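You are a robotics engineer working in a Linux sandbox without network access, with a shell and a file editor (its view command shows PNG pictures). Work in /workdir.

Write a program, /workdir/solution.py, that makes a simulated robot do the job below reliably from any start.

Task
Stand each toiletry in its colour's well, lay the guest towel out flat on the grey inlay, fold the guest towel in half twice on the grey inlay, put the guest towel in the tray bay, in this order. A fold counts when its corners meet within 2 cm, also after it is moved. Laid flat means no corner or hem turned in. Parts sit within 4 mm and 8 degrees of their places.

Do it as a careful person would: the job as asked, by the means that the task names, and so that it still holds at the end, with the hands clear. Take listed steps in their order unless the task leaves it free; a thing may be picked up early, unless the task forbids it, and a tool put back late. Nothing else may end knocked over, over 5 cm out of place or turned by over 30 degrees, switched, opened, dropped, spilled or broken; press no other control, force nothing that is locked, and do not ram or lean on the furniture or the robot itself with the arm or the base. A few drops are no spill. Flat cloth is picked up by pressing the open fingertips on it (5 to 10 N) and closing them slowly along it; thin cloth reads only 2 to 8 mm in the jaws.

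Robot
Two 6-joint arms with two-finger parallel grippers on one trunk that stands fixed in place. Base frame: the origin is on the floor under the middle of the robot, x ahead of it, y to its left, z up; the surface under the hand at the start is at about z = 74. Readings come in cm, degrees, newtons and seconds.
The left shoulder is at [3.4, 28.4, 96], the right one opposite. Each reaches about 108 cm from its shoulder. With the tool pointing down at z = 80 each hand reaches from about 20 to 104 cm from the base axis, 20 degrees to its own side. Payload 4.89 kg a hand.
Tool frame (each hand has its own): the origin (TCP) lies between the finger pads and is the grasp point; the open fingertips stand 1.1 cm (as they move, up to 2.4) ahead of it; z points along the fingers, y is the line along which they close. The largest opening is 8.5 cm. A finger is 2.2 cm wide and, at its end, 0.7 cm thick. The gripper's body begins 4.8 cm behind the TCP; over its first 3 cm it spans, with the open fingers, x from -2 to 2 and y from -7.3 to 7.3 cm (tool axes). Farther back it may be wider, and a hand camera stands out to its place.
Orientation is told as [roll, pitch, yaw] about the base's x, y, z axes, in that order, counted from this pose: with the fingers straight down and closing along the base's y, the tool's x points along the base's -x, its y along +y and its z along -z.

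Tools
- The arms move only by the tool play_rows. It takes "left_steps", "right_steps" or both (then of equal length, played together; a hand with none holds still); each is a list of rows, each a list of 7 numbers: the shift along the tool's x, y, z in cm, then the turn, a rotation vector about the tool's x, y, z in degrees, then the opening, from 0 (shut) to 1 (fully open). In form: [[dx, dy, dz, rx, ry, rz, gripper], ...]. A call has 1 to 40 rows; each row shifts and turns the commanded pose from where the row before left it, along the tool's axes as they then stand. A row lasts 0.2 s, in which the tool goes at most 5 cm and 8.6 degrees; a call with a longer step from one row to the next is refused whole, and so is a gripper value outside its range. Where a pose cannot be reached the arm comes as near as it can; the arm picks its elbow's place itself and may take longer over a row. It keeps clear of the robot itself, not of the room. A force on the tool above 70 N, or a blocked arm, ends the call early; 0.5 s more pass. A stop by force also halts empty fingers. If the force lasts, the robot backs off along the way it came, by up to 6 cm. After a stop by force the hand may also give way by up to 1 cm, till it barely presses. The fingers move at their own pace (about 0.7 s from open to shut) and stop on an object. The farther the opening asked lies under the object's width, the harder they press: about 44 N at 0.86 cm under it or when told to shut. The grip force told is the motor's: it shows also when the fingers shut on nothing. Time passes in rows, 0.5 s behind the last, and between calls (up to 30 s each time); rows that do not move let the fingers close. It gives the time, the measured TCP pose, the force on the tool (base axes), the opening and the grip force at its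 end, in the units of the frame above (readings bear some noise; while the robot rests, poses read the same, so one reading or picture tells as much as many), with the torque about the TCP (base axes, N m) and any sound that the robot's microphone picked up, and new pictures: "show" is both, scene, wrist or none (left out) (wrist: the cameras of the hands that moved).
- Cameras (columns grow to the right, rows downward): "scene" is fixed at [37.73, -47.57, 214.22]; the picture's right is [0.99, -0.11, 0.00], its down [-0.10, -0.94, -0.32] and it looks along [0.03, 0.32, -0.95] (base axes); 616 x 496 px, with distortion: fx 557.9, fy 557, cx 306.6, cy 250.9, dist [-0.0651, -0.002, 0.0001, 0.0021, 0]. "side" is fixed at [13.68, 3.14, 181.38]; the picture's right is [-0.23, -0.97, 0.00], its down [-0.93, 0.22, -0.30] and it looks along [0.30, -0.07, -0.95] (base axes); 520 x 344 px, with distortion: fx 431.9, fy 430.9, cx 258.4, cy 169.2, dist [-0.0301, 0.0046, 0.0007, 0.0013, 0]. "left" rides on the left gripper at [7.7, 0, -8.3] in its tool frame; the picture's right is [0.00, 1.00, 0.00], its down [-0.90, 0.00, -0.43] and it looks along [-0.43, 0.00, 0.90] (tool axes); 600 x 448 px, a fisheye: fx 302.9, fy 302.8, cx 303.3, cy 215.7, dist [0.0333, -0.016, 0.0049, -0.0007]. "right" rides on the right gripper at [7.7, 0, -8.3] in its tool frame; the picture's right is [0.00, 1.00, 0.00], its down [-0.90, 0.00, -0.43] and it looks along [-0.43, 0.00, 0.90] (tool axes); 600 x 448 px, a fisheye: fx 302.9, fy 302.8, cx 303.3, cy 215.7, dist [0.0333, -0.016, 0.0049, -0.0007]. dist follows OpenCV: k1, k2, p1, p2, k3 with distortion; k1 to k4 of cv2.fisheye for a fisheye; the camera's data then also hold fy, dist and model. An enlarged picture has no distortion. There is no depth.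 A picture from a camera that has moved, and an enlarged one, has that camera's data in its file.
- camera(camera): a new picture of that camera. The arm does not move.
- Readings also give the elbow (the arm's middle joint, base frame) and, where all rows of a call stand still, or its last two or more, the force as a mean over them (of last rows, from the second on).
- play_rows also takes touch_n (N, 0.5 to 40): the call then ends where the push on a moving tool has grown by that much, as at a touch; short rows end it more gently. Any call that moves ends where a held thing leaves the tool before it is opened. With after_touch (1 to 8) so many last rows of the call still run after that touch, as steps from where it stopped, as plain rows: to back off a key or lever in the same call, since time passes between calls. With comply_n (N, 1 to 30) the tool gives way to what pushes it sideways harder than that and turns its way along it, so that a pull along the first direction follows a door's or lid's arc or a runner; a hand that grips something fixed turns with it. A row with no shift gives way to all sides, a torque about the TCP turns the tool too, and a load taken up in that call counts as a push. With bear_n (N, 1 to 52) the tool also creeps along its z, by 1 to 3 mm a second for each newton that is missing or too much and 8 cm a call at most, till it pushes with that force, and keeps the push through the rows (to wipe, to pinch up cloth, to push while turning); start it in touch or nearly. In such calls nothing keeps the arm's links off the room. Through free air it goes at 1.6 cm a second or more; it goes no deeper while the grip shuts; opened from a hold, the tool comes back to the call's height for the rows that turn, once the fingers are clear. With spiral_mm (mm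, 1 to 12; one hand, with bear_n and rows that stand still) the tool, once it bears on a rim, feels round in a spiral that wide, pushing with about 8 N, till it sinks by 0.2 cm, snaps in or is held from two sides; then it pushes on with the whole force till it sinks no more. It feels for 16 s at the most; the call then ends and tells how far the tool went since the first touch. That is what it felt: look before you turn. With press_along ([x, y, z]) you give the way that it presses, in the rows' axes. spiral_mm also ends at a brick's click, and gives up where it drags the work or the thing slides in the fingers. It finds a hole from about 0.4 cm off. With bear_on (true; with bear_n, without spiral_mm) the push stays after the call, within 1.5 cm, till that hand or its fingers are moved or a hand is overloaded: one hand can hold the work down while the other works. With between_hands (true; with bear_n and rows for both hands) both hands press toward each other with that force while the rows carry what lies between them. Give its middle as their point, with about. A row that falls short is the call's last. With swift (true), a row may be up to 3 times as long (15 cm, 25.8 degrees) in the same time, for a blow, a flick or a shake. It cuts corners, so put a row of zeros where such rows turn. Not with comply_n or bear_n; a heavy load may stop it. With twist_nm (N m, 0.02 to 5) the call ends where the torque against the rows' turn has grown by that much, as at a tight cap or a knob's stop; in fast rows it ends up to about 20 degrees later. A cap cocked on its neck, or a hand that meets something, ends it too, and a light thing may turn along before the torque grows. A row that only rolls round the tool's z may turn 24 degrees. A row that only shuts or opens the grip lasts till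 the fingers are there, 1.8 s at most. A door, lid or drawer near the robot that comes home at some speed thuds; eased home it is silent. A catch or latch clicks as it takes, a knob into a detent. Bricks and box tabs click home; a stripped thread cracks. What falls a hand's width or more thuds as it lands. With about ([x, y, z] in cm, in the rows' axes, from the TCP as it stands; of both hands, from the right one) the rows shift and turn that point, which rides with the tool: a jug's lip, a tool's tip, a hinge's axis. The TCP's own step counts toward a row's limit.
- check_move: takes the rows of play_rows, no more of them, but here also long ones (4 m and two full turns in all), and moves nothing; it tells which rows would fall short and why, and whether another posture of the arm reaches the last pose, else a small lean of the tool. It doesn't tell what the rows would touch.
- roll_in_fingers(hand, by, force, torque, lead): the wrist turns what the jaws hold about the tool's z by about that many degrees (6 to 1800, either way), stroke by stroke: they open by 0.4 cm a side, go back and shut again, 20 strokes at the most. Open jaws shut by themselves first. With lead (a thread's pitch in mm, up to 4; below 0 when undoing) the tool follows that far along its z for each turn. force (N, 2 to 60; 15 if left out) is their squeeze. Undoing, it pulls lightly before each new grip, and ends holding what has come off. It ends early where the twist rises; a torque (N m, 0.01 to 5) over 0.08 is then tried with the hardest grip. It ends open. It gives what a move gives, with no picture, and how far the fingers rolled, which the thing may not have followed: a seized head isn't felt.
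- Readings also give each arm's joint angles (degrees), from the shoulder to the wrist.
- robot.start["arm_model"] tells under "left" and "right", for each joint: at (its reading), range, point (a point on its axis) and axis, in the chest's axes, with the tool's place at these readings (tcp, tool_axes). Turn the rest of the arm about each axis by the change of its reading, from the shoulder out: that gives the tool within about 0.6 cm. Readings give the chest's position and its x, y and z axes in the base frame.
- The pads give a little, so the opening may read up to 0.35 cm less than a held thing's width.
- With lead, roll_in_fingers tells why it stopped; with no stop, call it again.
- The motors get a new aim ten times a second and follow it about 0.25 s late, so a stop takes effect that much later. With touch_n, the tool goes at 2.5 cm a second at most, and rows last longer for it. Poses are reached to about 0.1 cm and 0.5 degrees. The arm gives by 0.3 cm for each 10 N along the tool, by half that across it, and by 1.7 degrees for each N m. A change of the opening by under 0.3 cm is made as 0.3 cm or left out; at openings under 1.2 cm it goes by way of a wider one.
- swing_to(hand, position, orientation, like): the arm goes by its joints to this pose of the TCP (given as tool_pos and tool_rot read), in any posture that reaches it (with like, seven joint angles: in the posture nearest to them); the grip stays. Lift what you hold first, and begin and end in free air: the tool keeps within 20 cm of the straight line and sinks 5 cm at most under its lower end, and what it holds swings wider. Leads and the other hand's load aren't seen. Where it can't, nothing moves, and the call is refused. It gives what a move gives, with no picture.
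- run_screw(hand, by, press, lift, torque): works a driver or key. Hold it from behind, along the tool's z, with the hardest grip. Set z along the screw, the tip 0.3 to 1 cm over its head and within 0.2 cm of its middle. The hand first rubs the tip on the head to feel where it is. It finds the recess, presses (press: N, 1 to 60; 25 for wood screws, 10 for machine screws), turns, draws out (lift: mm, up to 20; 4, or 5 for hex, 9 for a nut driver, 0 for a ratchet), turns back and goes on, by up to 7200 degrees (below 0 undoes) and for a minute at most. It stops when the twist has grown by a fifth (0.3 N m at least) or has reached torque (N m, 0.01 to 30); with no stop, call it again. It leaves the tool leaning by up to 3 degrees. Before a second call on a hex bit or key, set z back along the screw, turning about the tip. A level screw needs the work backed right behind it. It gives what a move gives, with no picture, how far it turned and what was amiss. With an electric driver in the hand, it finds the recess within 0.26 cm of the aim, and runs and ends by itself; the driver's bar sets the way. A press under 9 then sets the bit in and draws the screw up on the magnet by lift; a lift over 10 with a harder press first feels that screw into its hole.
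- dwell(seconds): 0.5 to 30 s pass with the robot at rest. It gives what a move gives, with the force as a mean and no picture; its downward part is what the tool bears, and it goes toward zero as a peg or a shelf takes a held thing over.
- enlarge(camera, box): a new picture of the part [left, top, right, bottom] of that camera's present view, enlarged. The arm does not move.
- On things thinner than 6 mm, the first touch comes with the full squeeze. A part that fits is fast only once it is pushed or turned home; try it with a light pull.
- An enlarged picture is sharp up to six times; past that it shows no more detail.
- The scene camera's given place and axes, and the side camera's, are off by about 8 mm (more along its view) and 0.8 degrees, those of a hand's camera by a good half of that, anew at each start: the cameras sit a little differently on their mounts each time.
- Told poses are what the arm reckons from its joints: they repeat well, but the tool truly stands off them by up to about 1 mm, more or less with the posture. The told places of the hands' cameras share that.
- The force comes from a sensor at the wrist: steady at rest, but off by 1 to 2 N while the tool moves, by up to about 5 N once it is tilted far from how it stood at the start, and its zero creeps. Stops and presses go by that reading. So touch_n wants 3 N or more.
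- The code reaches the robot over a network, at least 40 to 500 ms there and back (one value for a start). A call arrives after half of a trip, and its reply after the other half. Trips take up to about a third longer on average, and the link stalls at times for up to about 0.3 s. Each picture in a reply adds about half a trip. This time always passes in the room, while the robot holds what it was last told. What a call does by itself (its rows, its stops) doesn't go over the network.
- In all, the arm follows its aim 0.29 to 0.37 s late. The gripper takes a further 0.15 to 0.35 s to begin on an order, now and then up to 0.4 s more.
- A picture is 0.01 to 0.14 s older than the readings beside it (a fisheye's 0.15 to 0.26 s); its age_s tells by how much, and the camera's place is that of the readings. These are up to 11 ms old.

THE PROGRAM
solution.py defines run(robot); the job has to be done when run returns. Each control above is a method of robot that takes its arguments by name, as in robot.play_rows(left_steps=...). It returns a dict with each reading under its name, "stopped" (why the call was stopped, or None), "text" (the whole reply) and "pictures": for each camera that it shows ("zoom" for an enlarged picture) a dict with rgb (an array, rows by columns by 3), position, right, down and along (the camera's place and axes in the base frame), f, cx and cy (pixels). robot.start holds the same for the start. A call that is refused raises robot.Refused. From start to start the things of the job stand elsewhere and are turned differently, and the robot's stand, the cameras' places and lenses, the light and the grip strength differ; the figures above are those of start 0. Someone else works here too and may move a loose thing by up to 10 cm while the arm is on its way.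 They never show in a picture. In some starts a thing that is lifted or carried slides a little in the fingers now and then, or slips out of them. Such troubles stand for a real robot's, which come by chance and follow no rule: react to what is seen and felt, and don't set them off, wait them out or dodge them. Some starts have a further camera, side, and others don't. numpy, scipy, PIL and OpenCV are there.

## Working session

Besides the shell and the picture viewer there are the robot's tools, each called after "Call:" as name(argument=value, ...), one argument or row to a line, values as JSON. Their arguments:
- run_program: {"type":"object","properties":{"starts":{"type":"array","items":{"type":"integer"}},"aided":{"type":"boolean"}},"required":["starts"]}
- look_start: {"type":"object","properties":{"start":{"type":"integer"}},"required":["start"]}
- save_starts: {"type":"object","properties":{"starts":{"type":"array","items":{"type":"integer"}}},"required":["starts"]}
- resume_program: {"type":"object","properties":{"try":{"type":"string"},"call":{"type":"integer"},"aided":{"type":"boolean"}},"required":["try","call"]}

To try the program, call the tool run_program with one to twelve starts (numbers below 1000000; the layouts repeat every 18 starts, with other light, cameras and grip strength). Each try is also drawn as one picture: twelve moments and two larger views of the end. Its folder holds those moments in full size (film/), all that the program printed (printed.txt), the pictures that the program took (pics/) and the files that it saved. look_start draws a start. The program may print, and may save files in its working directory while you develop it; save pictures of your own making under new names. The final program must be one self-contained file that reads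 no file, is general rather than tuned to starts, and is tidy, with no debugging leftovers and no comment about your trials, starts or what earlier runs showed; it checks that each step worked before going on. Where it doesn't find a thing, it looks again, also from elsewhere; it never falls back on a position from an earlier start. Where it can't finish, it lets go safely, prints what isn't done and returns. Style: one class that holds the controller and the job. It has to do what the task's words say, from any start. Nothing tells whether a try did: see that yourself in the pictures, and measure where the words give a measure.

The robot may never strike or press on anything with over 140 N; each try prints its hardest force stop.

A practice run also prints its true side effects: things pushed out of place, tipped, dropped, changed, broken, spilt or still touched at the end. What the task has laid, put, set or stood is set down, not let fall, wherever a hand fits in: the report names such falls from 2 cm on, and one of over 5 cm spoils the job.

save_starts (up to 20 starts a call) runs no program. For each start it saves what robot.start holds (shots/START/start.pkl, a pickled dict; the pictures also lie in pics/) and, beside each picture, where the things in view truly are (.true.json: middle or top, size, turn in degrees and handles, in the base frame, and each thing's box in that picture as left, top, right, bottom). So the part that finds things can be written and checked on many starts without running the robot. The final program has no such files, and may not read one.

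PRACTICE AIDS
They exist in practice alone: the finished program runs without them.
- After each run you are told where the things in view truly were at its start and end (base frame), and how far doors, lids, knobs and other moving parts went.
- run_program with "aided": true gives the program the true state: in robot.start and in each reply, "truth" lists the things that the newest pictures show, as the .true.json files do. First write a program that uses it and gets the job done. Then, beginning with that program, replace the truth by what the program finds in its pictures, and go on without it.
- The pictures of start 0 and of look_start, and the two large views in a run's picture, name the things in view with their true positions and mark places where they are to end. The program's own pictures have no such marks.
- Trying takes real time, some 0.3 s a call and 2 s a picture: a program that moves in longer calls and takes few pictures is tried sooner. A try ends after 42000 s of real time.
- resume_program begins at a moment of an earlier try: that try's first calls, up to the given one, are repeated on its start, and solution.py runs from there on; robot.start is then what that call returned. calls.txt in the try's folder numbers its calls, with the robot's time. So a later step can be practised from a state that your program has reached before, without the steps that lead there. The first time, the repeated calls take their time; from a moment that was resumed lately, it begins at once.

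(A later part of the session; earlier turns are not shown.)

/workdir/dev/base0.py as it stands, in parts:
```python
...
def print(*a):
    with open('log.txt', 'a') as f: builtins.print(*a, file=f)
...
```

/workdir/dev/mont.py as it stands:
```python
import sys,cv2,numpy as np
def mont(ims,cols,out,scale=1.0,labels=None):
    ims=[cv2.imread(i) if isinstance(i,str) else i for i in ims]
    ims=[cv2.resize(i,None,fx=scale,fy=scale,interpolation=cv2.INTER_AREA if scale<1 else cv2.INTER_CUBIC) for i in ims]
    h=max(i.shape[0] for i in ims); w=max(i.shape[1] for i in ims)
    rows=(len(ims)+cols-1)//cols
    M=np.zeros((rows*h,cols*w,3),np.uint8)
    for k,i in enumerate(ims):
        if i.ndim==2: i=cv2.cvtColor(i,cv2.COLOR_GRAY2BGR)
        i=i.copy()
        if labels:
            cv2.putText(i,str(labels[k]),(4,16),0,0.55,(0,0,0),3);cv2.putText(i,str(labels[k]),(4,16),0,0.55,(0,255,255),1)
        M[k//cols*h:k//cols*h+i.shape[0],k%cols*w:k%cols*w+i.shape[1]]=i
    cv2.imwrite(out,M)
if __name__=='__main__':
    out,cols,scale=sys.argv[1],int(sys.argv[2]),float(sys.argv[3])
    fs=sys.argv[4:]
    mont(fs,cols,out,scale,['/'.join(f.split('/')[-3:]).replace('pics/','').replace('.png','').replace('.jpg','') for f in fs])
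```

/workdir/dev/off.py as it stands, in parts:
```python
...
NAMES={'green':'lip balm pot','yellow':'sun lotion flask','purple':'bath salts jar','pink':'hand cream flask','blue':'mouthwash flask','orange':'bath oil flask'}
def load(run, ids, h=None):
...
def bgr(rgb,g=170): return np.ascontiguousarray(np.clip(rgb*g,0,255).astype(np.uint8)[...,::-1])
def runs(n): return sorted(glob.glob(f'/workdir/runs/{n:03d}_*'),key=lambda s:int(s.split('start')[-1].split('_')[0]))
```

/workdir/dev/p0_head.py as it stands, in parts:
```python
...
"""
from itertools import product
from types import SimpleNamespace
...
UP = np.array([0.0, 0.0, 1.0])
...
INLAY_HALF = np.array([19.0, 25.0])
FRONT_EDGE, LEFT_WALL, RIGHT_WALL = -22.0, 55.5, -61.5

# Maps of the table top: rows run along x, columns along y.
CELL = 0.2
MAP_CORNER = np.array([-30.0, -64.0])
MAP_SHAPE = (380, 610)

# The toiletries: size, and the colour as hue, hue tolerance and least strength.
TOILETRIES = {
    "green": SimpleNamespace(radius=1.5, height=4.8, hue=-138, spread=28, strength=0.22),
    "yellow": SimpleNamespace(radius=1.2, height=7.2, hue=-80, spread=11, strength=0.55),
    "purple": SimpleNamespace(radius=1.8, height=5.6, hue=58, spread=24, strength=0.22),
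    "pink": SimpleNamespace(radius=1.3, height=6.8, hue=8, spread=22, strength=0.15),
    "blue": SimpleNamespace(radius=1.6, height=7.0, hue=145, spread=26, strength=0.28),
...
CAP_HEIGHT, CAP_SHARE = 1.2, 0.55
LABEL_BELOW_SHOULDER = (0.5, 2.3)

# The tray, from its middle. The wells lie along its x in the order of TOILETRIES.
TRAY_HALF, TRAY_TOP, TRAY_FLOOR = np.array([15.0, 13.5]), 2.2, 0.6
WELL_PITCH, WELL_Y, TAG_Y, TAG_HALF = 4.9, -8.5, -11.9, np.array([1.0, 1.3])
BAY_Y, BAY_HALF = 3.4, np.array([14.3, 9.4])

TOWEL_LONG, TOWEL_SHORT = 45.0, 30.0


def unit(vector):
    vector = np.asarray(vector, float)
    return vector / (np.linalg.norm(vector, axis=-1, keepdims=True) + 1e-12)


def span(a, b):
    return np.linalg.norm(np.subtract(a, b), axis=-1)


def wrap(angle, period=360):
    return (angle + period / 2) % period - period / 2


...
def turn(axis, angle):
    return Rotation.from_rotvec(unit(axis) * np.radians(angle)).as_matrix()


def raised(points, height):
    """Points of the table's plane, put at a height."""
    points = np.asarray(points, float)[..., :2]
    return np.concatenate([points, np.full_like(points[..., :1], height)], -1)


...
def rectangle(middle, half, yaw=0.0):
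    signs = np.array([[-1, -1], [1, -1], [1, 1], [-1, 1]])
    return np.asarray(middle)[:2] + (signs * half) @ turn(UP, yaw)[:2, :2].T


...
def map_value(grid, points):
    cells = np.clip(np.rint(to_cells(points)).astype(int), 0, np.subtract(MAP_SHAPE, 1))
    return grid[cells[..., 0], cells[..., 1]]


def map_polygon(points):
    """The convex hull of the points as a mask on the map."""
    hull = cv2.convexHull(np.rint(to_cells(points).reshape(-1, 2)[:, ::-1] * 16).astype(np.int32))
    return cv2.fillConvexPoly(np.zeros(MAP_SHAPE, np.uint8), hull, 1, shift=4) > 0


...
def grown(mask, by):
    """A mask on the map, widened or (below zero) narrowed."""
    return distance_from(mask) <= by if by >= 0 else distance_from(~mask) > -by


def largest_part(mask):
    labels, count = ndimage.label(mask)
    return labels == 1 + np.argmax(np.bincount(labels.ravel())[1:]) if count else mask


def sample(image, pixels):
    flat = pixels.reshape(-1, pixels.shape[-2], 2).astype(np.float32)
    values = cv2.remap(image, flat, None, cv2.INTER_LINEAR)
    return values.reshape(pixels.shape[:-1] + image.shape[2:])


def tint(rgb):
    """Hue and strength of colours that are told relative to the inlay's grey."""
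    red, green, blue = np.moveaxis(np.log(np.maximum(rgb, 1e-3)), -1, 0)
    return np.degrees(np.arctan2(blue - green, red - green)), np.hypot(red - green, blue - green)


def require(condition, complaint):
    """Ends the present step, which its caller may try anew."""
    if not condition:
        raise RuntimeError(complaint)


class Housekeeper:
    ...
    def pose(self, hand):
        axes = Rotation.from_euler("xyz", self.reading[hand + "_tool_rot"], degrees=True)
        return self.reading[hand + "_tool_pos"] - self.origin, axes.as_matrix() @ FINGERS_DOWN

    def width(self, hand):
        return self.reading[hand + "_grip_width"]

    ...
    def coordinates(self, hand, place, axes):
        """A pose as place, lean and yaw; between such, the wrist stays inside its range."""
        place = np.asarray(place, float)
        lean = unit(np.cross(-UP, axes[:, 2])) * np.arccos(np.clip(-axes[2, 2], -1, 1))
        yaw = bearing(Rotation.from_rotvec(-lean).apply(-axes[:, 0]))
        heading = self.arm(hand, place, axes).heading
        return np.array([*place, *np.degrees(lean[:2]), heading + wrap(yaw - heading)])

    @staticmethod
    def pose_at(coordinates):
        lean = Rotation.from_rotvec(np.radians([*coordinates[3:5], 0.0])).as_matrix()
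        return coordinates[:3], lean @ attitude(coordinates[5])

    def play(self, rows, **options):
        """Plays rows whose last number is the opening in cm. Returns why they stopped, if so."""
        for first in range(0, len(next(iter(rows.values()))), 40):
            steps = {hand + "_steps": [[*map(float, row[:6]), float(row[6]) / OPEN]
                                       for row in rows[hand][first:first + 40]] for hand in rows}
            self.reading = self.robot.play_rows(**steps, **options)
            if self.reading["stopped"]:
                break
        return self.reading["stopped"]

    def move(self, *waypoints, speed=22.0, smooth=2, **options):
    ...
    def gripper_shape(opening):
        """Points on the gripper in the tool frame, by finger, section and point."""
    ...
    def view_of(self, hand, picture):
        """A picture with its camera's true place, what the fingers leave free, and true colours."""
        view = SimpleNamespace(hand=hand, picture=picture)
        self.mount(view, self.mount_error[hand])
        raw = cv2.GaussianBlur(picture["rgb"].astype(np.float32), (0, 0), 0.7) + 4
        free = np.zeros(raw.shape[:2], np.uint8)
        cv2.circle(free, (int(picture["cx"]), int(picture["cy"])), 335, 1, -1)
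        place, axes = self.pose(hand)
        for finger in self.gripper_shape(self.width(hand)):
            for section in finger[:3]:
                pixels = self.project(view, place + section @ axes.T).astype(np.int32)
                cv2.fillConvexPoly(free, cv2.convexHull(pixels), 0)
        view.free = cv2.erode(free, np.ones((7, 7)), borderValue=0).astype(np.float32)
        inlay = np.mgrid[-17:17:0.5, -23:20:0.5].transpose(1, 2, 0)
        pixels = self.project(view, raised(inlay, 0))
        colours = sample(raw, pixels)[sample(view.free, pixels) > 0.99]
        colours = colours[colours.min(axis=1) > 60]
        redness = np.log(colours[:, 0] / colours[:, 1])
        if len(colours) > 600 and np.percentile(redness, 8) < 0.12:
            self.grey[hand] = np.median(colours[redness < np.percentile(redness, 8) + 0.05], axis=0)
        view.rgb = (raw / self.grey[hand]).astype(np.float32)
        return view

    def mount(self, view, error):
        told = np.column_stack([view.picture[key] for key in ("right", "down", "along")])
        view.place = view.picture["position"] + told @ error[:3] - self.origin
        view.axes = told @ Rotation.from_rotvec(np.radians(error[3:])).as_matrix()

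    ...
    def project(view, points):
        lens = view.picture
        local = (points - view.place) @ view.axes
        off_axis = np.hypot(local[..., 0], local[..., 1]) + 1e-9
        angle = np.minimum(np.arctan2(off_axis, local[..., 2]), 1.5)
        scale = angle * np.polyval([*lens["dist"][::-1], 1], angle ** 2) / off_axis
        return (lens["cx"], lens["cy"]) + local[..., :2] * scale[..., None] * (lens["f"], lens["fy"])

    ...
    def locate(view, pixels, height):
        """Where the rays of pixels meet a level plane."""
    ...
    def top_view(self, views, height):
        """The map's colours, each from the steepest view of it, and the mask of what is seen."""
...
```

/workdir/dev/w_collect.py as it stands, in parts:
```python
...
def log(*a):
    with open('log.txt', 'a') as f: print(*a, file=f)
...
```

View /workdir/view/a.jpg

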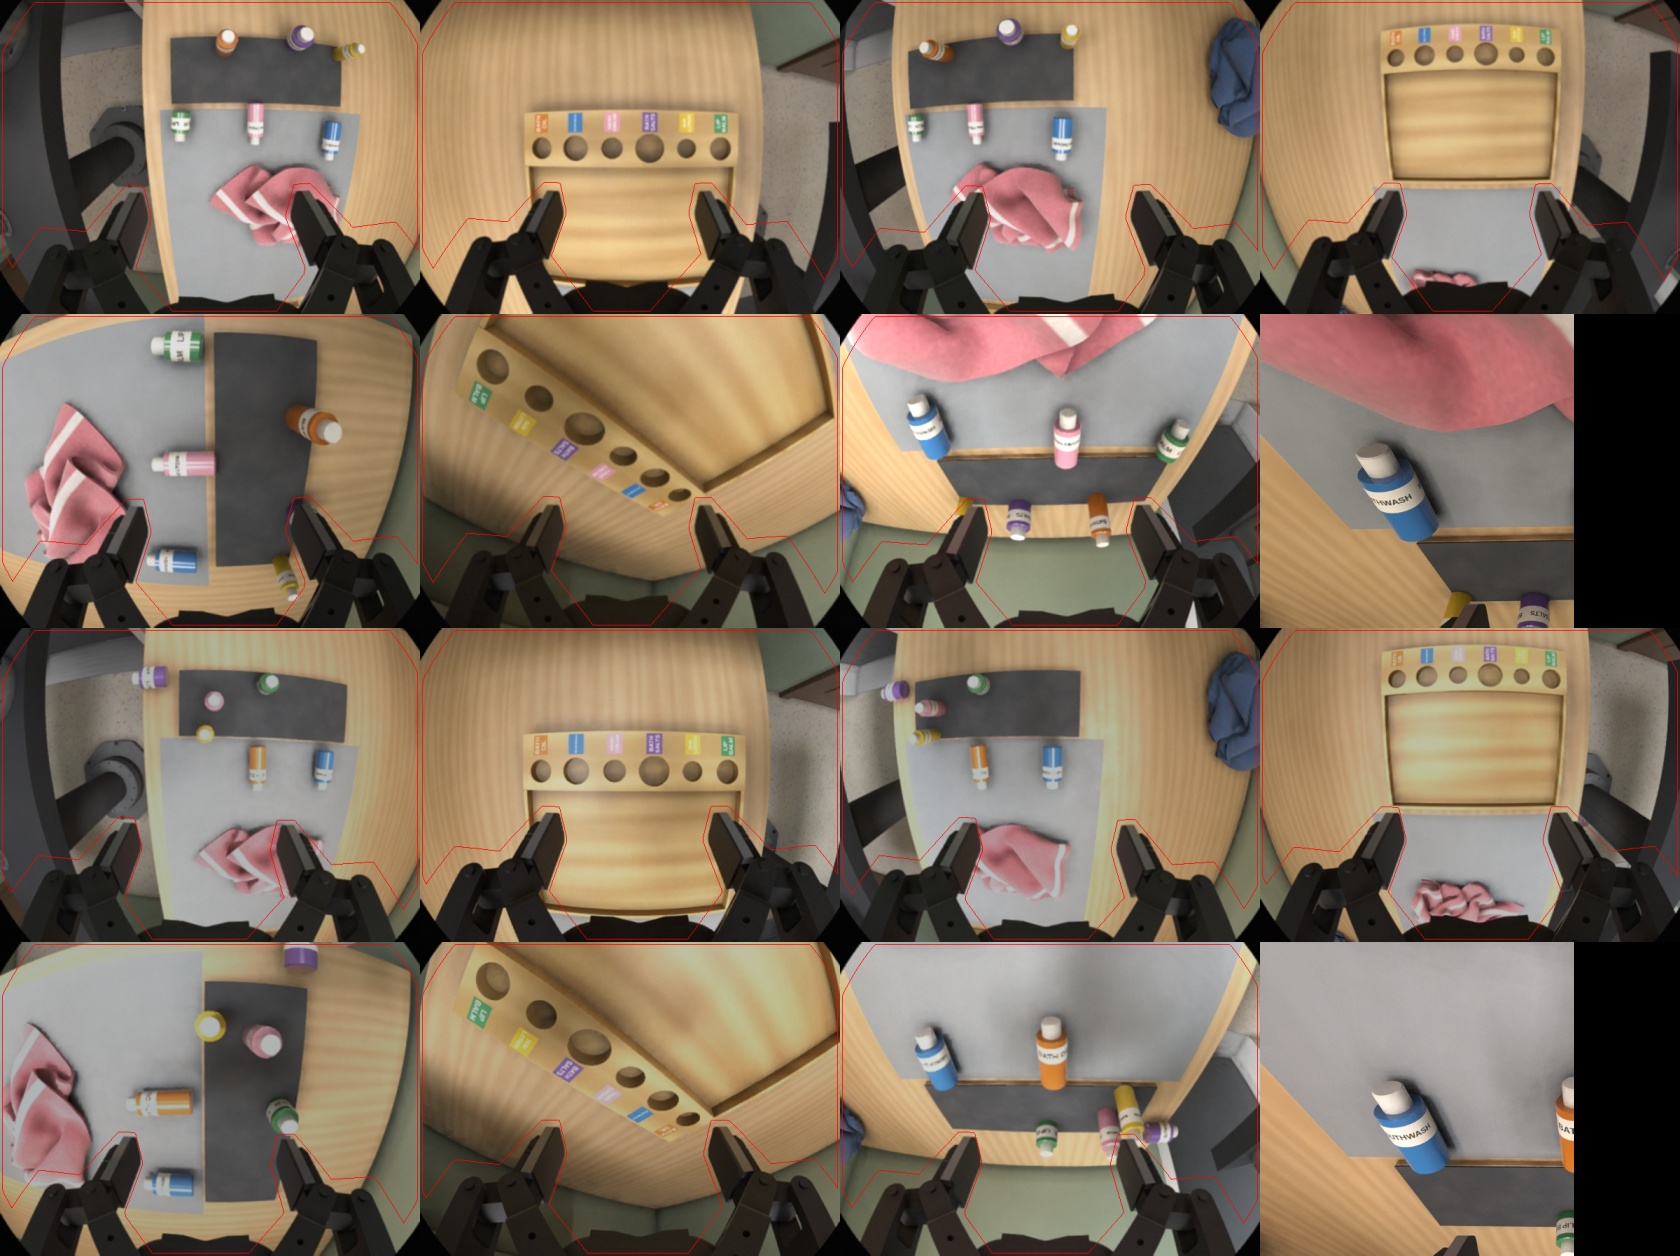

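```bash
cd /workdir && python3 - <<'EOF'
s=open('dev/p0_head.py').read()
s=s.replace("""        place, axes = self.pose(hand)
        for finger in self.gripper_shape(self.width(hand)):""","""        place, axes = self.pose(hand)
        free[int(self.project(view, place + axes @ [3.7, 0, -6.0])[1]):] = 0
        for finger in self.gripper_shape(self.width(hand)):""")
s=s.replace("""        view.rgb = (raw / self.grey[hand]).astype(np.float32)
""","""        view.rgb = (raw / self.grey[hand]).astype(np.float32)
        view.colours = {name: self.likeness(view.rgb, kind) * view.free
                        for name, kind in TOILETRIES.items()}
""")
s=s.replace("""    def mount(self, view, error):""","""    @staticmethod
    def likeness(rgb, kind):
        \"\"\"From 0 to 1, how well colours agree with a kind's colour.\"\"\"
        hue, strength = tint(rgb)
        return (np.clip((kind.spread - np.abs(wrap(hue - kind.hue))) / 6 + 0.5, 0, 1)
                * np.clip(2.5 * strength / kind.strength - 2, 0, 1) * (rgb.max(axis=-1) > 0.16))

    def mount(self, view, error):""")
open('dev/p0_head.py','w').write(s)
EOF
cat > dev/p1_find.py <<'EOF'

    # ---------------------------------------------------------------- finding things

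    def towel_mask(self, rgb, seen):
        """The towel on the map: its pink, joined across the white stripes."""
        pink = (self.likeness(rgb, TOWEL_COLOUR) > 0.5) & seen
        broad = grown(grown(grown(pink, 1.2), -3.2), 2.0)
        return ndimage.binary_fill_holes(
            grown(grown(pink & grown(largest_part(broad), 1.5), 1.2), -1.2))

    def find_board(self, views):
        rgb, seen = self.top_view(views, BOARD_TOP)
        dark = (seen & (rgb.max(axis=-1) < 0.62) & (tint(rgb)[1] < 0.2) & ~grown(self.towel, 1)
                & (self.map_points[..., 0] > FRONT_EDGE) & (np.abs(self.map_points[..., 1] - 30) < 22))
        points = self.map_points[largest_part(grown(grown(dark, -0.9), 0.9))].astype(np.float32)
        if len(points) * CELL ** 2 > 120:
            self.board = map_polygon(cv2.boxPoints(cv2.minAreaRect(points)))

    @staticmethod
    def on_tray(tray, points):
        """Table places of points given from the middle of a tray that lies at (x, y, yaw)."""
        return np.asarray(points) @ turn(UP, tray[2])[:2, :2].T + tray[:2]

    def well(self, name):
        """The middle of a well's floor."""
        return raised(self.on_tray(self.tray, [WELL_X[name], WELL_Y]), TRAY_FLOOR)

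    def find_tray(self, view):
        """Finds the tray by its row of colour tags, then finely by the rims of tags and wells."""
        pixels = self.project(view, raised(self.map_points, TRAY_TOP))
        spots = {}
        for name in TOILETRIES:
            colour = sample(view.colours[name], pixels)
            spots[name] = cv2.blur(colour, (11, 9)) - cv2.blur(colour, (21, 21))
        middles = np.mgrid[-14:14:0.4, -52:-26:0.4].reshape(2, -1).T
        yaws = np.arange(-40, 41, 2)
        match = np.array([np.mean([
            map_value(spots[name], middles + self.on_tray([0, 0, yaw], [WELL_X[name], TAG_Y]))
            for name in TOILETRIES], axis=0) for yaw in yaws])
        if match.max() < 0.15:
            return False
        row, column = np.unravel_index(match.argmax(), match.shape)
        coarse = np.array([*middles[column], yaws[row]])

        rims, normals = [], []
        for name, kind in TOILETRIES.items():
            if name not in self.seated:
                rims += list([WELL_X[name], WELL_Y] + (kind.radius + WELL_PLAY) * CIRCLE)
                normals += list(CIRCLE)
            for normal, along in product(CIRCLE[::6], (-0.6, 0, 0.6)):
                rims.append([WELL_X[name], TAG_Y] + (normal + along * normal[::-1]) * TAG_HALF)
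                normals.append(normal)
        sides = rims + np.multiply.outer([-0.1, 0.1], normals)
        image = np.log(cv2.GaussianBlur(view.rgb, (0, 0), 0.8))

        def dullness(tray):
            inner, outer = sample(image, self.project(view, raised(self.on_tray(tray, sides), TRAY_TOP)))
            return -np.tanh(2 * span(inner, outer)).mean()

        nudges = product(np.arange(-0.4, 0.41, 0.2), np.arange(-0.4, 0.41, 0.2), (-1.2, 0, 1.2))
        start = min((coarse + nudge for nudge in nudges), key=dullness)
        self.tray = descend(dullness, start, [0.1, 0.1, 0.5])
        return True

    @staticmethod
    def bottle_rings(bottle):
        """The two end circles of a bottle's body, label, shoulder and cap."""
        kind = TOILETRIES[bottle.name]
        shoulder = kind.height - CAP_HEIGHT
        levels = np.array([0, *(shoulder - LABEL_BELOW_SHOULDER), shoulder, kind.height])
        across = unit(np.cross(bottle.axis, [0.48, 0.6, 0.64]))
        circle = kind.radius * CIRCLE @ [across, np.cross(bottle.axis, across)]
        return (bottle.foot + np.c_[levels[:-1], levels[1:]][..., None, None] * bottle.axis
                + np.array([1, 1, 1, CAP_SHARE])[:, None, None, None] * circle)

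    @staticmethod
    def middle(bottle):
        return bottle.foot + bottle.axis * (TOILETRIES[bottle.name].height - CAP_HEIGHT) / 2

    def patches(self, views, name, point):
        """What the views show around a point: a bottle's colour, white, and other bottles."""
        found = []
        for view in views:
            pixel, distance = self.project(view, point), span(view.place, point)
            if distance > 65 or sample(view.free, pixel[None])[0] < 0.5:
                continue
            scale = 12 * view.picture["f"] / distance / PATCH
            corner = pixel - scale * PATCH / 2
            pixels = corner + scale * np.indices((PATCH, PATCH)).T
            rgb, colour = sample(view.rgb, pixels), sample(view.colours[name], pixels)
            weight = sample(view.free, pixels) * (scale ** 2) ** 0.5
            weight *= np.clip(1 - 0.8 * (sample(sum(view.colours.values()), pixels) - colour), 0, 1)
            white = np.clip(2.2 - 10 * tint(rgb)[1], 0, 1) * np.clip(1.4 * rgb[..., 1] - 0.7, 0, 1)
            found.append(SimpleNamespace(
                view=view, corner=corner, scale=scale, colour=colour, weight=weight,
                gains=[weight * (2 * colour - 0.8), weight * (0.5 * white - 0.3 - 0.3 * colour)]))
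        return found

    def sketch(self, patch, rings):
        """A bottle as a patch would show it: 1 where it is coloured, 2 where it is white."""
        outlines = (self.project(patch.view, rings).reshape(4, -1, 2) - patch.corner) / patch.scale
        outlines += 0.5 * unit(outlines.mean(axis=1, keepdims=True) - outlines)
        canvas = np.zeros((PATCH, PATCH), np.uint8)
        for part in np.argsort(-span(rings.mean(axis=(1, 2)), patch.view.place)):
            hull = cv2.convexHull(np.rint(16 * outlines[part]).astype(np.int32))
            cv2.fillConvexPoly(canvas, hull, int(1 + part % 2), shift=4)
        return canvas

    def gain(self, patches, bottle):
        rings = self.bottle_rings(bottle)
        total = 0.0
        for patch in patches:
            canvas = self.sketch(patch, rings)
            total += patch.gains[0][canvas == 1].sum() + patch.gains[1][canvas == 2].sum()
        return total

    def agreement(self, patches, bottle):
        """Overlap, from 0 to 1, of where a bottle's colour should be and where it is."""
        both, either = 0.0, 1e-6
        for patch in patches:
            canvas = self.sketch(patch, self.bottle_rings(bottle))
            near = cv2.dilate(canvas, np.ones((25, 25))) > 0
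            both += (patch.weight * patch.colour)[canvas == 1].sum()
            either += (patch.weight * np.maximum(patch.colour, canvas == 1))[near].sum()
        return both / either

    def fit_bottle(self, patches, bottle, shifts, pivots=()):
        """Shifts and turns a bottle's model along the given directions till it matches best."""
        middle = self.middle(bottle)

        def moved(amounts):
            rotation = Rotation.from_rotvec(amounts[len(shifts):] @ np.reshape(pivots, (-1, 3)))
            foot, axis = rotation.apply([bottle.foot - middle, bottle.axis])
            return Bottle(bottle.name, middle + amounts[:len(shifts)] @ shifts + foot, axis)

        amounts = np.zeros(len(shifts) + len(pivots))
        for size in (0.6, -0.2):
            amounts = descend(lambda guess: -self.gain(patches, moved(guess)), amounts,
                              [size] * len(shifts) + [size / 3] * len(pivots))
        return moved(amounts)

    def settle(self, patches, bottle):
        """Fits a bottle that stands or lies, on the ground if the pictures allow it."""
        upright = bottle.axis[2] > 0.95
        pivots = [] if upright else [UP]
        free = self.fit_bottle(patches, bottle, np.eye(3), pivots)
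        axis = UP if upright else unit(raised(free.axis, 0))
        middle = self.middle(free)
        ground = map_value(self.ground(), middle) + (0 if upright else TOILETRIES[bottle.name].radius)
        resting = Bottle(bottle.name, raised(middle - axis * span(middle, free.foot), ground), axis)
        resting = self.fit_bottle(patches, resting, np.eye(3)[:2], pivots)
        if not upright:
            free = self.fit_bottle(patches, free, np.eye(3), [UP, np.cross(UP, axis)])
        lifted = self.agreement(patches, free) > self.agreement(patches, resting) + 0.08
        return free if lifted and len(patches) > 1 and free.foot[2] > -0.5 else resting

    def find_bottle(self, name, views):
        """The best match for a toiletry among the blobs of its colour, or None."""
        kind, seeds = TOILETRIES[name], []
        tag = self.on_tray(self.tray, [WELL_X[name], TAG_Y])
        for view in views:
            mask = cv2.morphologyEx(np.uint8(view.colours[name] > 0.5), cv2.MORPH_OPEN, np.ones((2, 2)))
            mask = cv2.morphologyEx(mask, cv2.MORPH_CLOSE, np.ones((5, 5)))
            _, _, stats, pixels = cv2.connectedComponentsWithStats(mask)
            for count, point in zip(stats[1:, 4], self.locate(view, pixels[1:], 2.5)):
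                area = count * (span(view.place, point) / view.picture["f"]) ** 2
                if (0.8 < area < 40 and FRONT_EDGE - 4 < point[0] < 42 and span(point[:2], tag) > 1.6
                        and RIGHT_WALL < point[1] < LEFT_WALL and span(view.place, point) < 65):
                    seeds.append((count, point))
        tried, best, best_agreement = [], None, 0.38
        for _, point in sorted(seeds, key=lambda seed: -seed[0]):
            if len(tried) > 5 or best_agreement > 0.62 or any(span(point, p) < 2.5 for p in tried):
                continue
            tried.append(point)
            patches = self.patches(views, name, point)
            ground = map_value(self.ground(), point)
            nudges = raised([(0, 0), *(1.3 * CIRCLE[::4])], 0)
            standing = [Bottle(name, raised(point, ground) + nudge, UP) for nudge in nudges]
            lying = [Bottle(name, raised(point, ground + kind.radius) + nudge - 1.8 * axis, axis)
                     for axis in raised(CIRCLE[::2], 0) for nudge in nudges]
            for guesses in (standing, lying):
                guesses.sort(key=lambda guess: -self.gain(patches, guess))
            turned = next(guess for guess in lying if guess.axis @ lying[0].axis < -0.7)
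            fits = [self.fit_bottle(patches, standing[0], np.eye(3)[:2])]
            fits += [self.fit_bottle(patches, guess, np.eye(3)[:2], [UP]) for guess in (lying[0], turned)]
            bottle = max(fits, key=lambda fit: self.gain(patches, fit))
            patches = self.patches(views, name, self.middle(bottle))
            if self.agreement(patches, bottle) > 0.25:
                bottle = self.settle(patches, bottle)
            if self.agreement(patches, bottle) > best_agreement:
                best, best_agreement = bottle, self.agreement(patches, bottle)
        return best

    def ground(self):
        """The height of the table, the board and the tray on the map."""
        heights = np.float32(self.board * BOARD_TOP)
        heights[map_polygon(self.on_tray(self.tray, rectangle([0, 0], TRAY_HALF)))] = TRAY_TOP
        heights[map_polygon(self.on_tray(self.tray, rectangle([0, BAY_Y], BAY_HALF)))] = TRAY_FLOOR
        return heights
EOF
python3 - <<'EOF'
s=open('/workdir/dev/p0_head.py').read()
s=s.replace("from itertools import product","from collections import namedtuple\nfrom itertools import product")
s=s.replace("LABEL_BELOW_SHOULDER = (0.5, 2.3)\n","LABEL_BELOW_SHOULDER = np.array([2.3, 0.5])\nBottle = namedtuple(\"Bottle\", \"name foot axis\")\n")
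s=s.replace("WELL_PITCH, WELL_Y, TAG_Y, TAG_HALF = 4.9, -8.5, -11.9, np.array([1.0, 1.3])","WELL_X = {name: 4.9 * (index - 2.5) for index, name in enumerate(TOILETRIES)}\nWELL_Y, WELL_PLAY, TAG_Y, TAG_HALF = -8.5, 0.08, -11.9, np.array([1.0, 1.3])")
s=s.replace("TOWEL_LONG, TOWEL_SHORT = 45.0, 30.0\n","TOWEL_LONG, TOWEL_SHORT = 45.0, 30.0\nTOWEL_COLOUR = SimpleNamespace(hue=3, spread=24, strength=0.16)\n")
s=s.replace("FRONT_EDGE, LEFT_WALL, RIGHT_WALL = -22.0, 55.5, -61.5\n","FRONT_EDGE, LEFT_WALL, RIGHT_WALL = -22.0, 55.5, -61.5\nBOARD_TOP = 0.9\n")
s=s.replace("MAP_SHAPE = (380, 610)\n","MAP_SHAPE = (380, 610)\nPATCH = 160\nCIRCLE = np.array([(np.cos(angle), np.sin(angle)) for angle in np.radians(np.arange(0, 360, 15))])\n")
s=s.replace("def require(","""def descend(cost, start, steps):
    \"\"\"The nearest minimum of a cost, sought with first steps of the given sizes.\"\"\"
    simplex = np.vstack([np.zeros(len(steps)), np.eye(len(steps))])
    options = dict(initial_simplex=simplex, xatol=0.06, fatol=np.inf, maxfev=200)
    return start + steps * minimize(lambda x: cost(start + steps * x), simplex[0],
                                    method="Nelder-Mead", options=options).x


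def require(""")
open('/workdir/dev/p0_head.py','w').write(s)
EOF
cat > dev/t2.py <<'EOF'
from off import *
ims=[]
for r in runs(10):
    h,vs=load(r,range(9,16)); t=time.process_time()
    ok=h.find_tray(vs[1]); t1=h.tray+[*h.origin[:2],0]-[*h.T['bath tray']['centre'][:2],0]
    h.find_tray(vs[5]); t2=h.tray+[*h.origin[:2],0]-[*h.T['bath tray']['centre'][:2],0]
    V=[vs[0],vs[2],vs[1],vs[3]]
    h.towel=h.towel_mask(*h.top_view(V,2)); h.find_board(V)
    out=[]
    for n,k in TOILETRIES.items():
        b=h.find_bottle(n,V)
        if b is None: out.append(n+' NONE'); ims.append(np.zeros((PATCH,PATCH,3),np.uint8)); continue
        P=h.patches(V,n,h.middle(b)); e=b.foot+b.axis*k.height/2+h.origin-h.T[NAMES[n]]['centre']
        out.append('%s%s %.2f %s'%(n[:2],'|' if b.axis[2]>.9 else '-',h.agreement(P,b),np.rint(e*10).astype(int)))
        p=max(P,key=lambda p:p.scale); im=bgr(sample(p.view.rgb,p.corner+p.scale*np.indices((PATCH,PATCH)).T)); c=h.sketch(p,h.bottle_rings(b))
        im[(c!=np.roll(c,1,0))|(c!=np.roll(c,1,1))]=(0,0,255); ims.append(im)
    print(r[-7:],t1,t2,*out,'%.1fs'%(time.process_time()-t),int(h.board.sum()*.04))
mont(ims,12,'/workdir/view/a.jpg',1)
EOF
python3 dev/t2.py
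```

```text
_start1 [-0.02  0.03  0.11] [ 0.1  -0.04  0.09] gr- 0.57 [0 2 0] ye| 0.64 [-2  0  0] pu| 0.64 [-2 -2  0] pi- 0.78 [0 3 0] bl- 0.59 [-1  3  0] or| 0.56 [ 0 -1  0] 4.2s 328
_start3 [-0.01  0.   -0.05] [ 0.1   0.04 -0.01] gr| 0.61 [2 1 0] ye| 0.55 [2 2 0] pu- 0.71 [4 2 0] pi| 0.71 [3 1 0] bl- 0.61 [0 5 0] orange NONE 4.6s 327
_start4 [0.02 0.   0.04] [ 0.1  -0.04  0.1 ] gr- 0.62 [0 2 0] ye- 0.83 [-1 -3  0] purple NONE pi| 0.73 [1 0 0] bl- 0.58 [0 3 0] or| 0.52 [ 0 -1  0] 4.2s 339
_start5 [-0.01  0.03 -0.22] [ 0.1   0.05 -0.1 ] gr| 0.64 [ 0 -3  0] ye- 0.58 [-1  1  0] pu| 0.66 [-2 -2  0] pi- 0.78 [-1 -4  0] bl| 0.59 [-2 -1  0] or- 0.70 [ 3 -1  0] 3.3s 332
_start6 [ 0.04  0.08 -0.  ] [0.07 0.01 0.13] gr| 0.59 [0 1 0] ye| 0.58 [0 0 0] pu| 0.67 [-1  1  0] pi| 0.72 [0 0 0] bl| 0.60 [-2  1  0] or| 0.68 [0 0 0] 4.5s 333
_start8 [-0.02 -0.01  0.12] [ 0.01 -0.01  0.17] gr| 0.64 [0 0 0] ye| 0.71 [0 0 0] pu| 0.70 [-1  0  0] pi| 0.41 [1 1 0] bl- 0.64 [3 1 0] orange NONE 4.5s 321
_start9 [ 0.08  0.05 -0.09] [ 0.14 -0.07  0.03] gr| 0.73 [ 2  0 -6] ye| 0.66 [ 1  0 -8] pu- 0.70 [ 2  1 -3] pi| 0.76 [ 2 -1 -5] bl| 0.65 [ 0  1 -9] or| 0.64 [ 2  0 -7] 3.3s 332
start10 [-0.03  0.01  0.07] [-0.06 -0.02  0.14] gr| 0.48 [1 0 0] ye| 0.59 [-1 -1  0] pu| 0.61 [-1 -1  0] pi- 0.83 [0 2 0] bl| 0.56 [-2 -1  0] orange NONE 3.8s 331
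start11 [-0.06  0.04 -0.  ] [-0.01  0.05  0.06] gr- 0.60 [2 2 0] ye| 0.59 [ 2 -1  0] pu| 0.68 [ 0 -1  0] pi- 0.84 [2 2 0] bl| 0.57 [ 1 -2  0] or- 0.52 [2 2 0] 4.7s 327
start13 [ 0.05  0.   -0.11] [ 0.08 -0.    0.02] gr- 0.67 [ 0  0 -3] ye| 0.69 [-1 -1 -9] pu| 0.68 [ 0 -2 -7] pi| 0.56 [ 0 -4  0] bl| 0.40 [ 1 -1  0] or- 0.74 [ 1 -5  0] 3.4s 328
start15 [-0.03  0.05 -0.01] [0.05 0.11 0.11] gr| 0.66 [2 0 0] ye| 0.70 [ 1 -2  0] pu- 0.73 [-2 -2  0] pi| 0.66 [1 0 0] bl- 0.59 [-3  0  0] or| 0.68 [ 2 -2  0] 2.2s 334
start17 [-0.02 -0.04 -0.14] [ 0.25  0.07 -0.2 ] gr- 0.60 [1 3 0] ye| 0.41 [2 0 0] pu- 0.84 [2 2 4] pi| 0.68 [ 1 -1  0] bl- 0.58 [1 3 0] or| 0.56 [2 0 0] 4.4s 336
```

View /workdir/view/a.jpg

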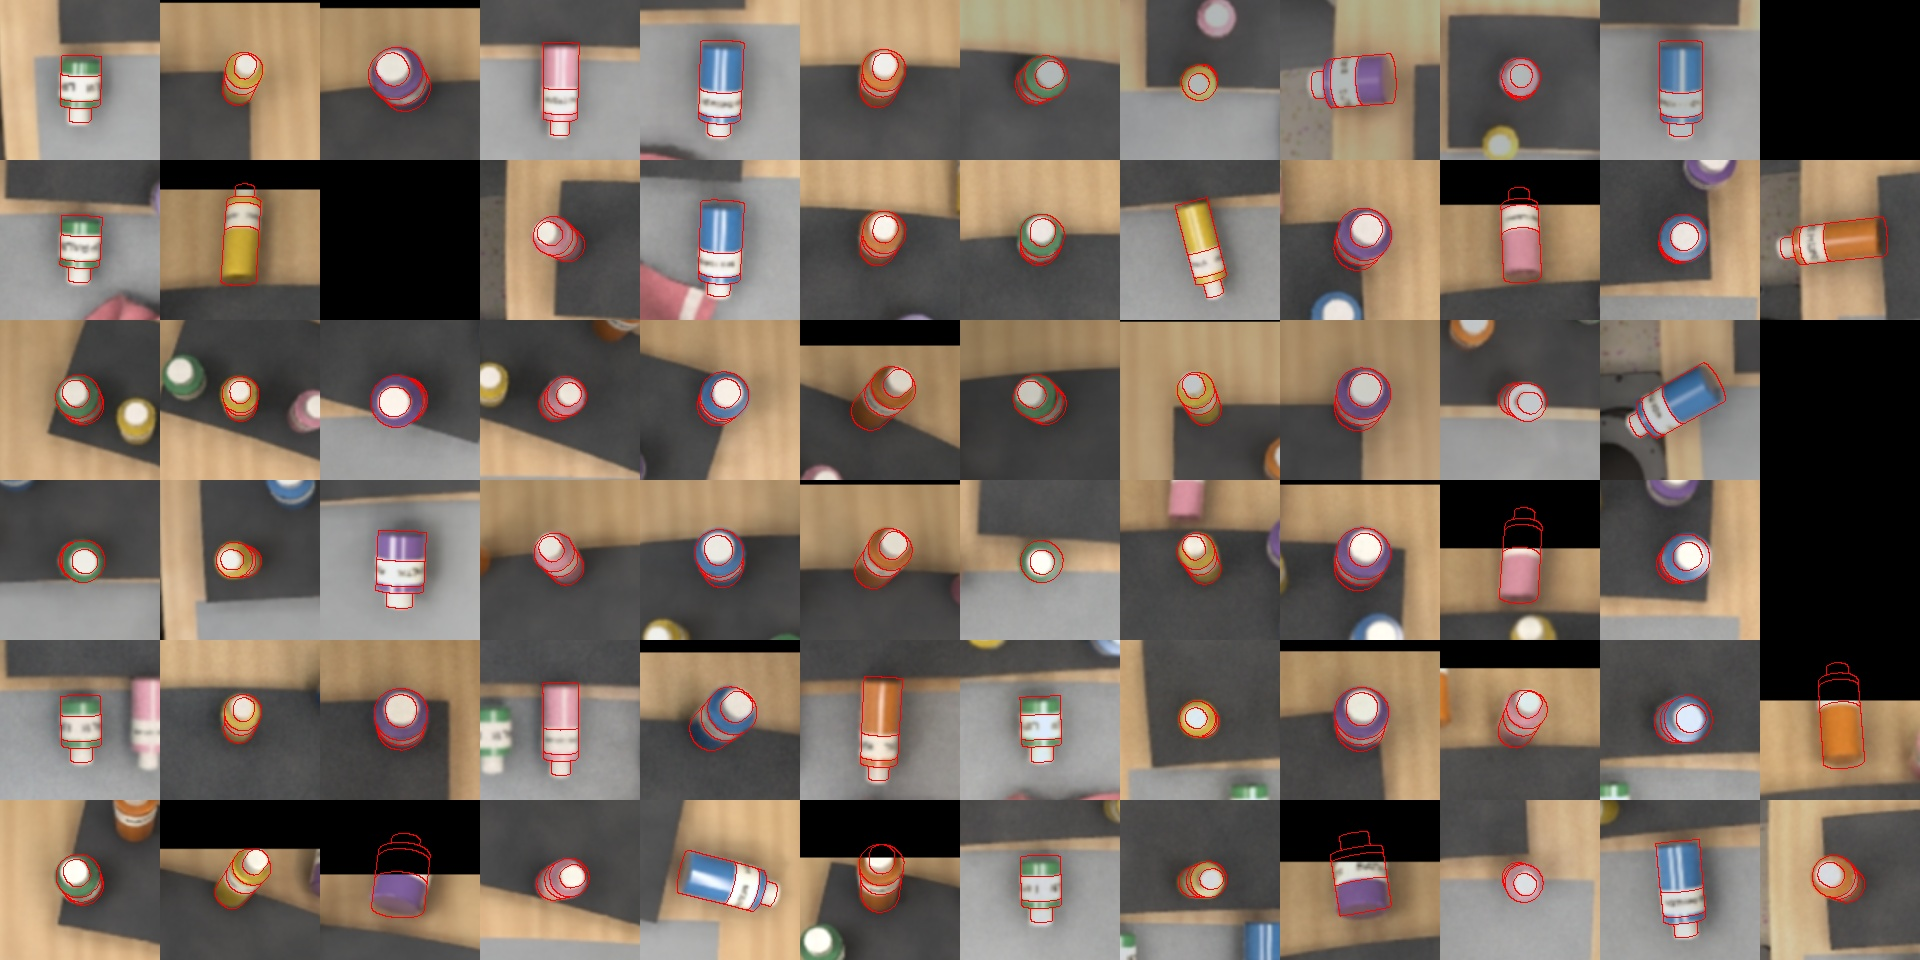

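```bash
cd /workdir && cat > dev/t3.py <<'EOF'
from off import *
ims=[]
for s,n in ((3,'orange'),(3,'yellow'),(4,'purple'),(8,'orange'),(10,'orange'),(9,'blue'),(8,'pink'),(13,'blue'),(17,'yellow')):
    h,vs=load(f'/workdir/runs/010_start{s}',range(9,16)); V=[vs[0],vs[2]]
    for p in h.patches(V,n,h.T[NAMES[n]]['centre']-h.origin):
        px=p.corner+p.scale*np.indices((PATCH,PATCH)).T
        ims+=[sample(p.view.picture['rgb'],px)[...,::-1],np.uint8(p.colour*255)]
    print(s,h.grey)
# unrolled lying bottles in the close views, 20 px per cm, true ends marked
for s,n,i in ((1,'pink',4),(1,'green',4),(1,'blue',2),(3,'orange',4),(9,'purple',4),(5,'yellow',4)):
    h,vs=load(f'/workdir/runs/010_start{s}',range(9,16)); t=h.T[NAMES[n]]; c=t['centre']-h.origin; a=turn(UP,t['yaw'])[:,1]; a*=-np.sign(a[1]); k=TOILETRIES[n]
    L,W=np.meshgrid(np.arange(-4,4,.025),np.arange(-2,2,.025)); P=c+L[...,None]*a+W[...,None]*np.cross(UP,a)+np.sqrt(np.maximum(k.radius**2-W**2,0))[...,None]*UP
    im=bgr(sample(vs[i].rgb,h.project(vs[i],P)))
    for l in (0,k.height-3.5,k.height-1.7,k.height-1.2,k.height): x=int((l-k.height/2+4)*40); cv2.line(im,(x,0),(x,50),(0,0,255))
    ims+=[im[:,:160],im[:,160:]]
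mont(ims,12,'/workdir/view/a.jpg',1)
EOF
python3 dev/t3.py
```

```text
3 {'left': array([201.88, 196.8 , 196.57], dtype=float32), 'right': array([229.63, 229.38, 236.06], dtype=float32)}
3 {'left': array([201.88, 196.8 , 196.57], dtype=float32), 'right': array([229.63, 229.38, 236.06], dtype=float32)}
4 {'left': array([119.7 , 129.15, 134.64], dtype=float32), 'right': array([160.16, 164.69, 166.65], dtype=float32)}
8 {'left': array([144.66, 139.57, 137.69], dtype=float32), 'right': array([170., 170., 170.])}
10 {'left': array([155.25, 159.15, 161.82], dtype=float32), 'right': array([180.24, 180.21, 180.67], dtype=float32)}
9 {'left': array([176.05, 174.81, 174.29], dtype=float32), 'right': array([175.26, 178.42, 182.24], dtype=float32)}
8 {'left': array([144.66, 139.57, 137.69], dtype=float32), 'right': array([170., 170., 170.])}
13 {'left': array([174.45, 165.55, 154.14], dtype=float32), 'right': array([189.37, 176.06, 161.81], dtype=float32)}
17 {'left': array([168.57, 165.37, 165.24], dtype=float32), 'right': array([175.3 , 178.7 , 180.79], dtype=float32)}
```

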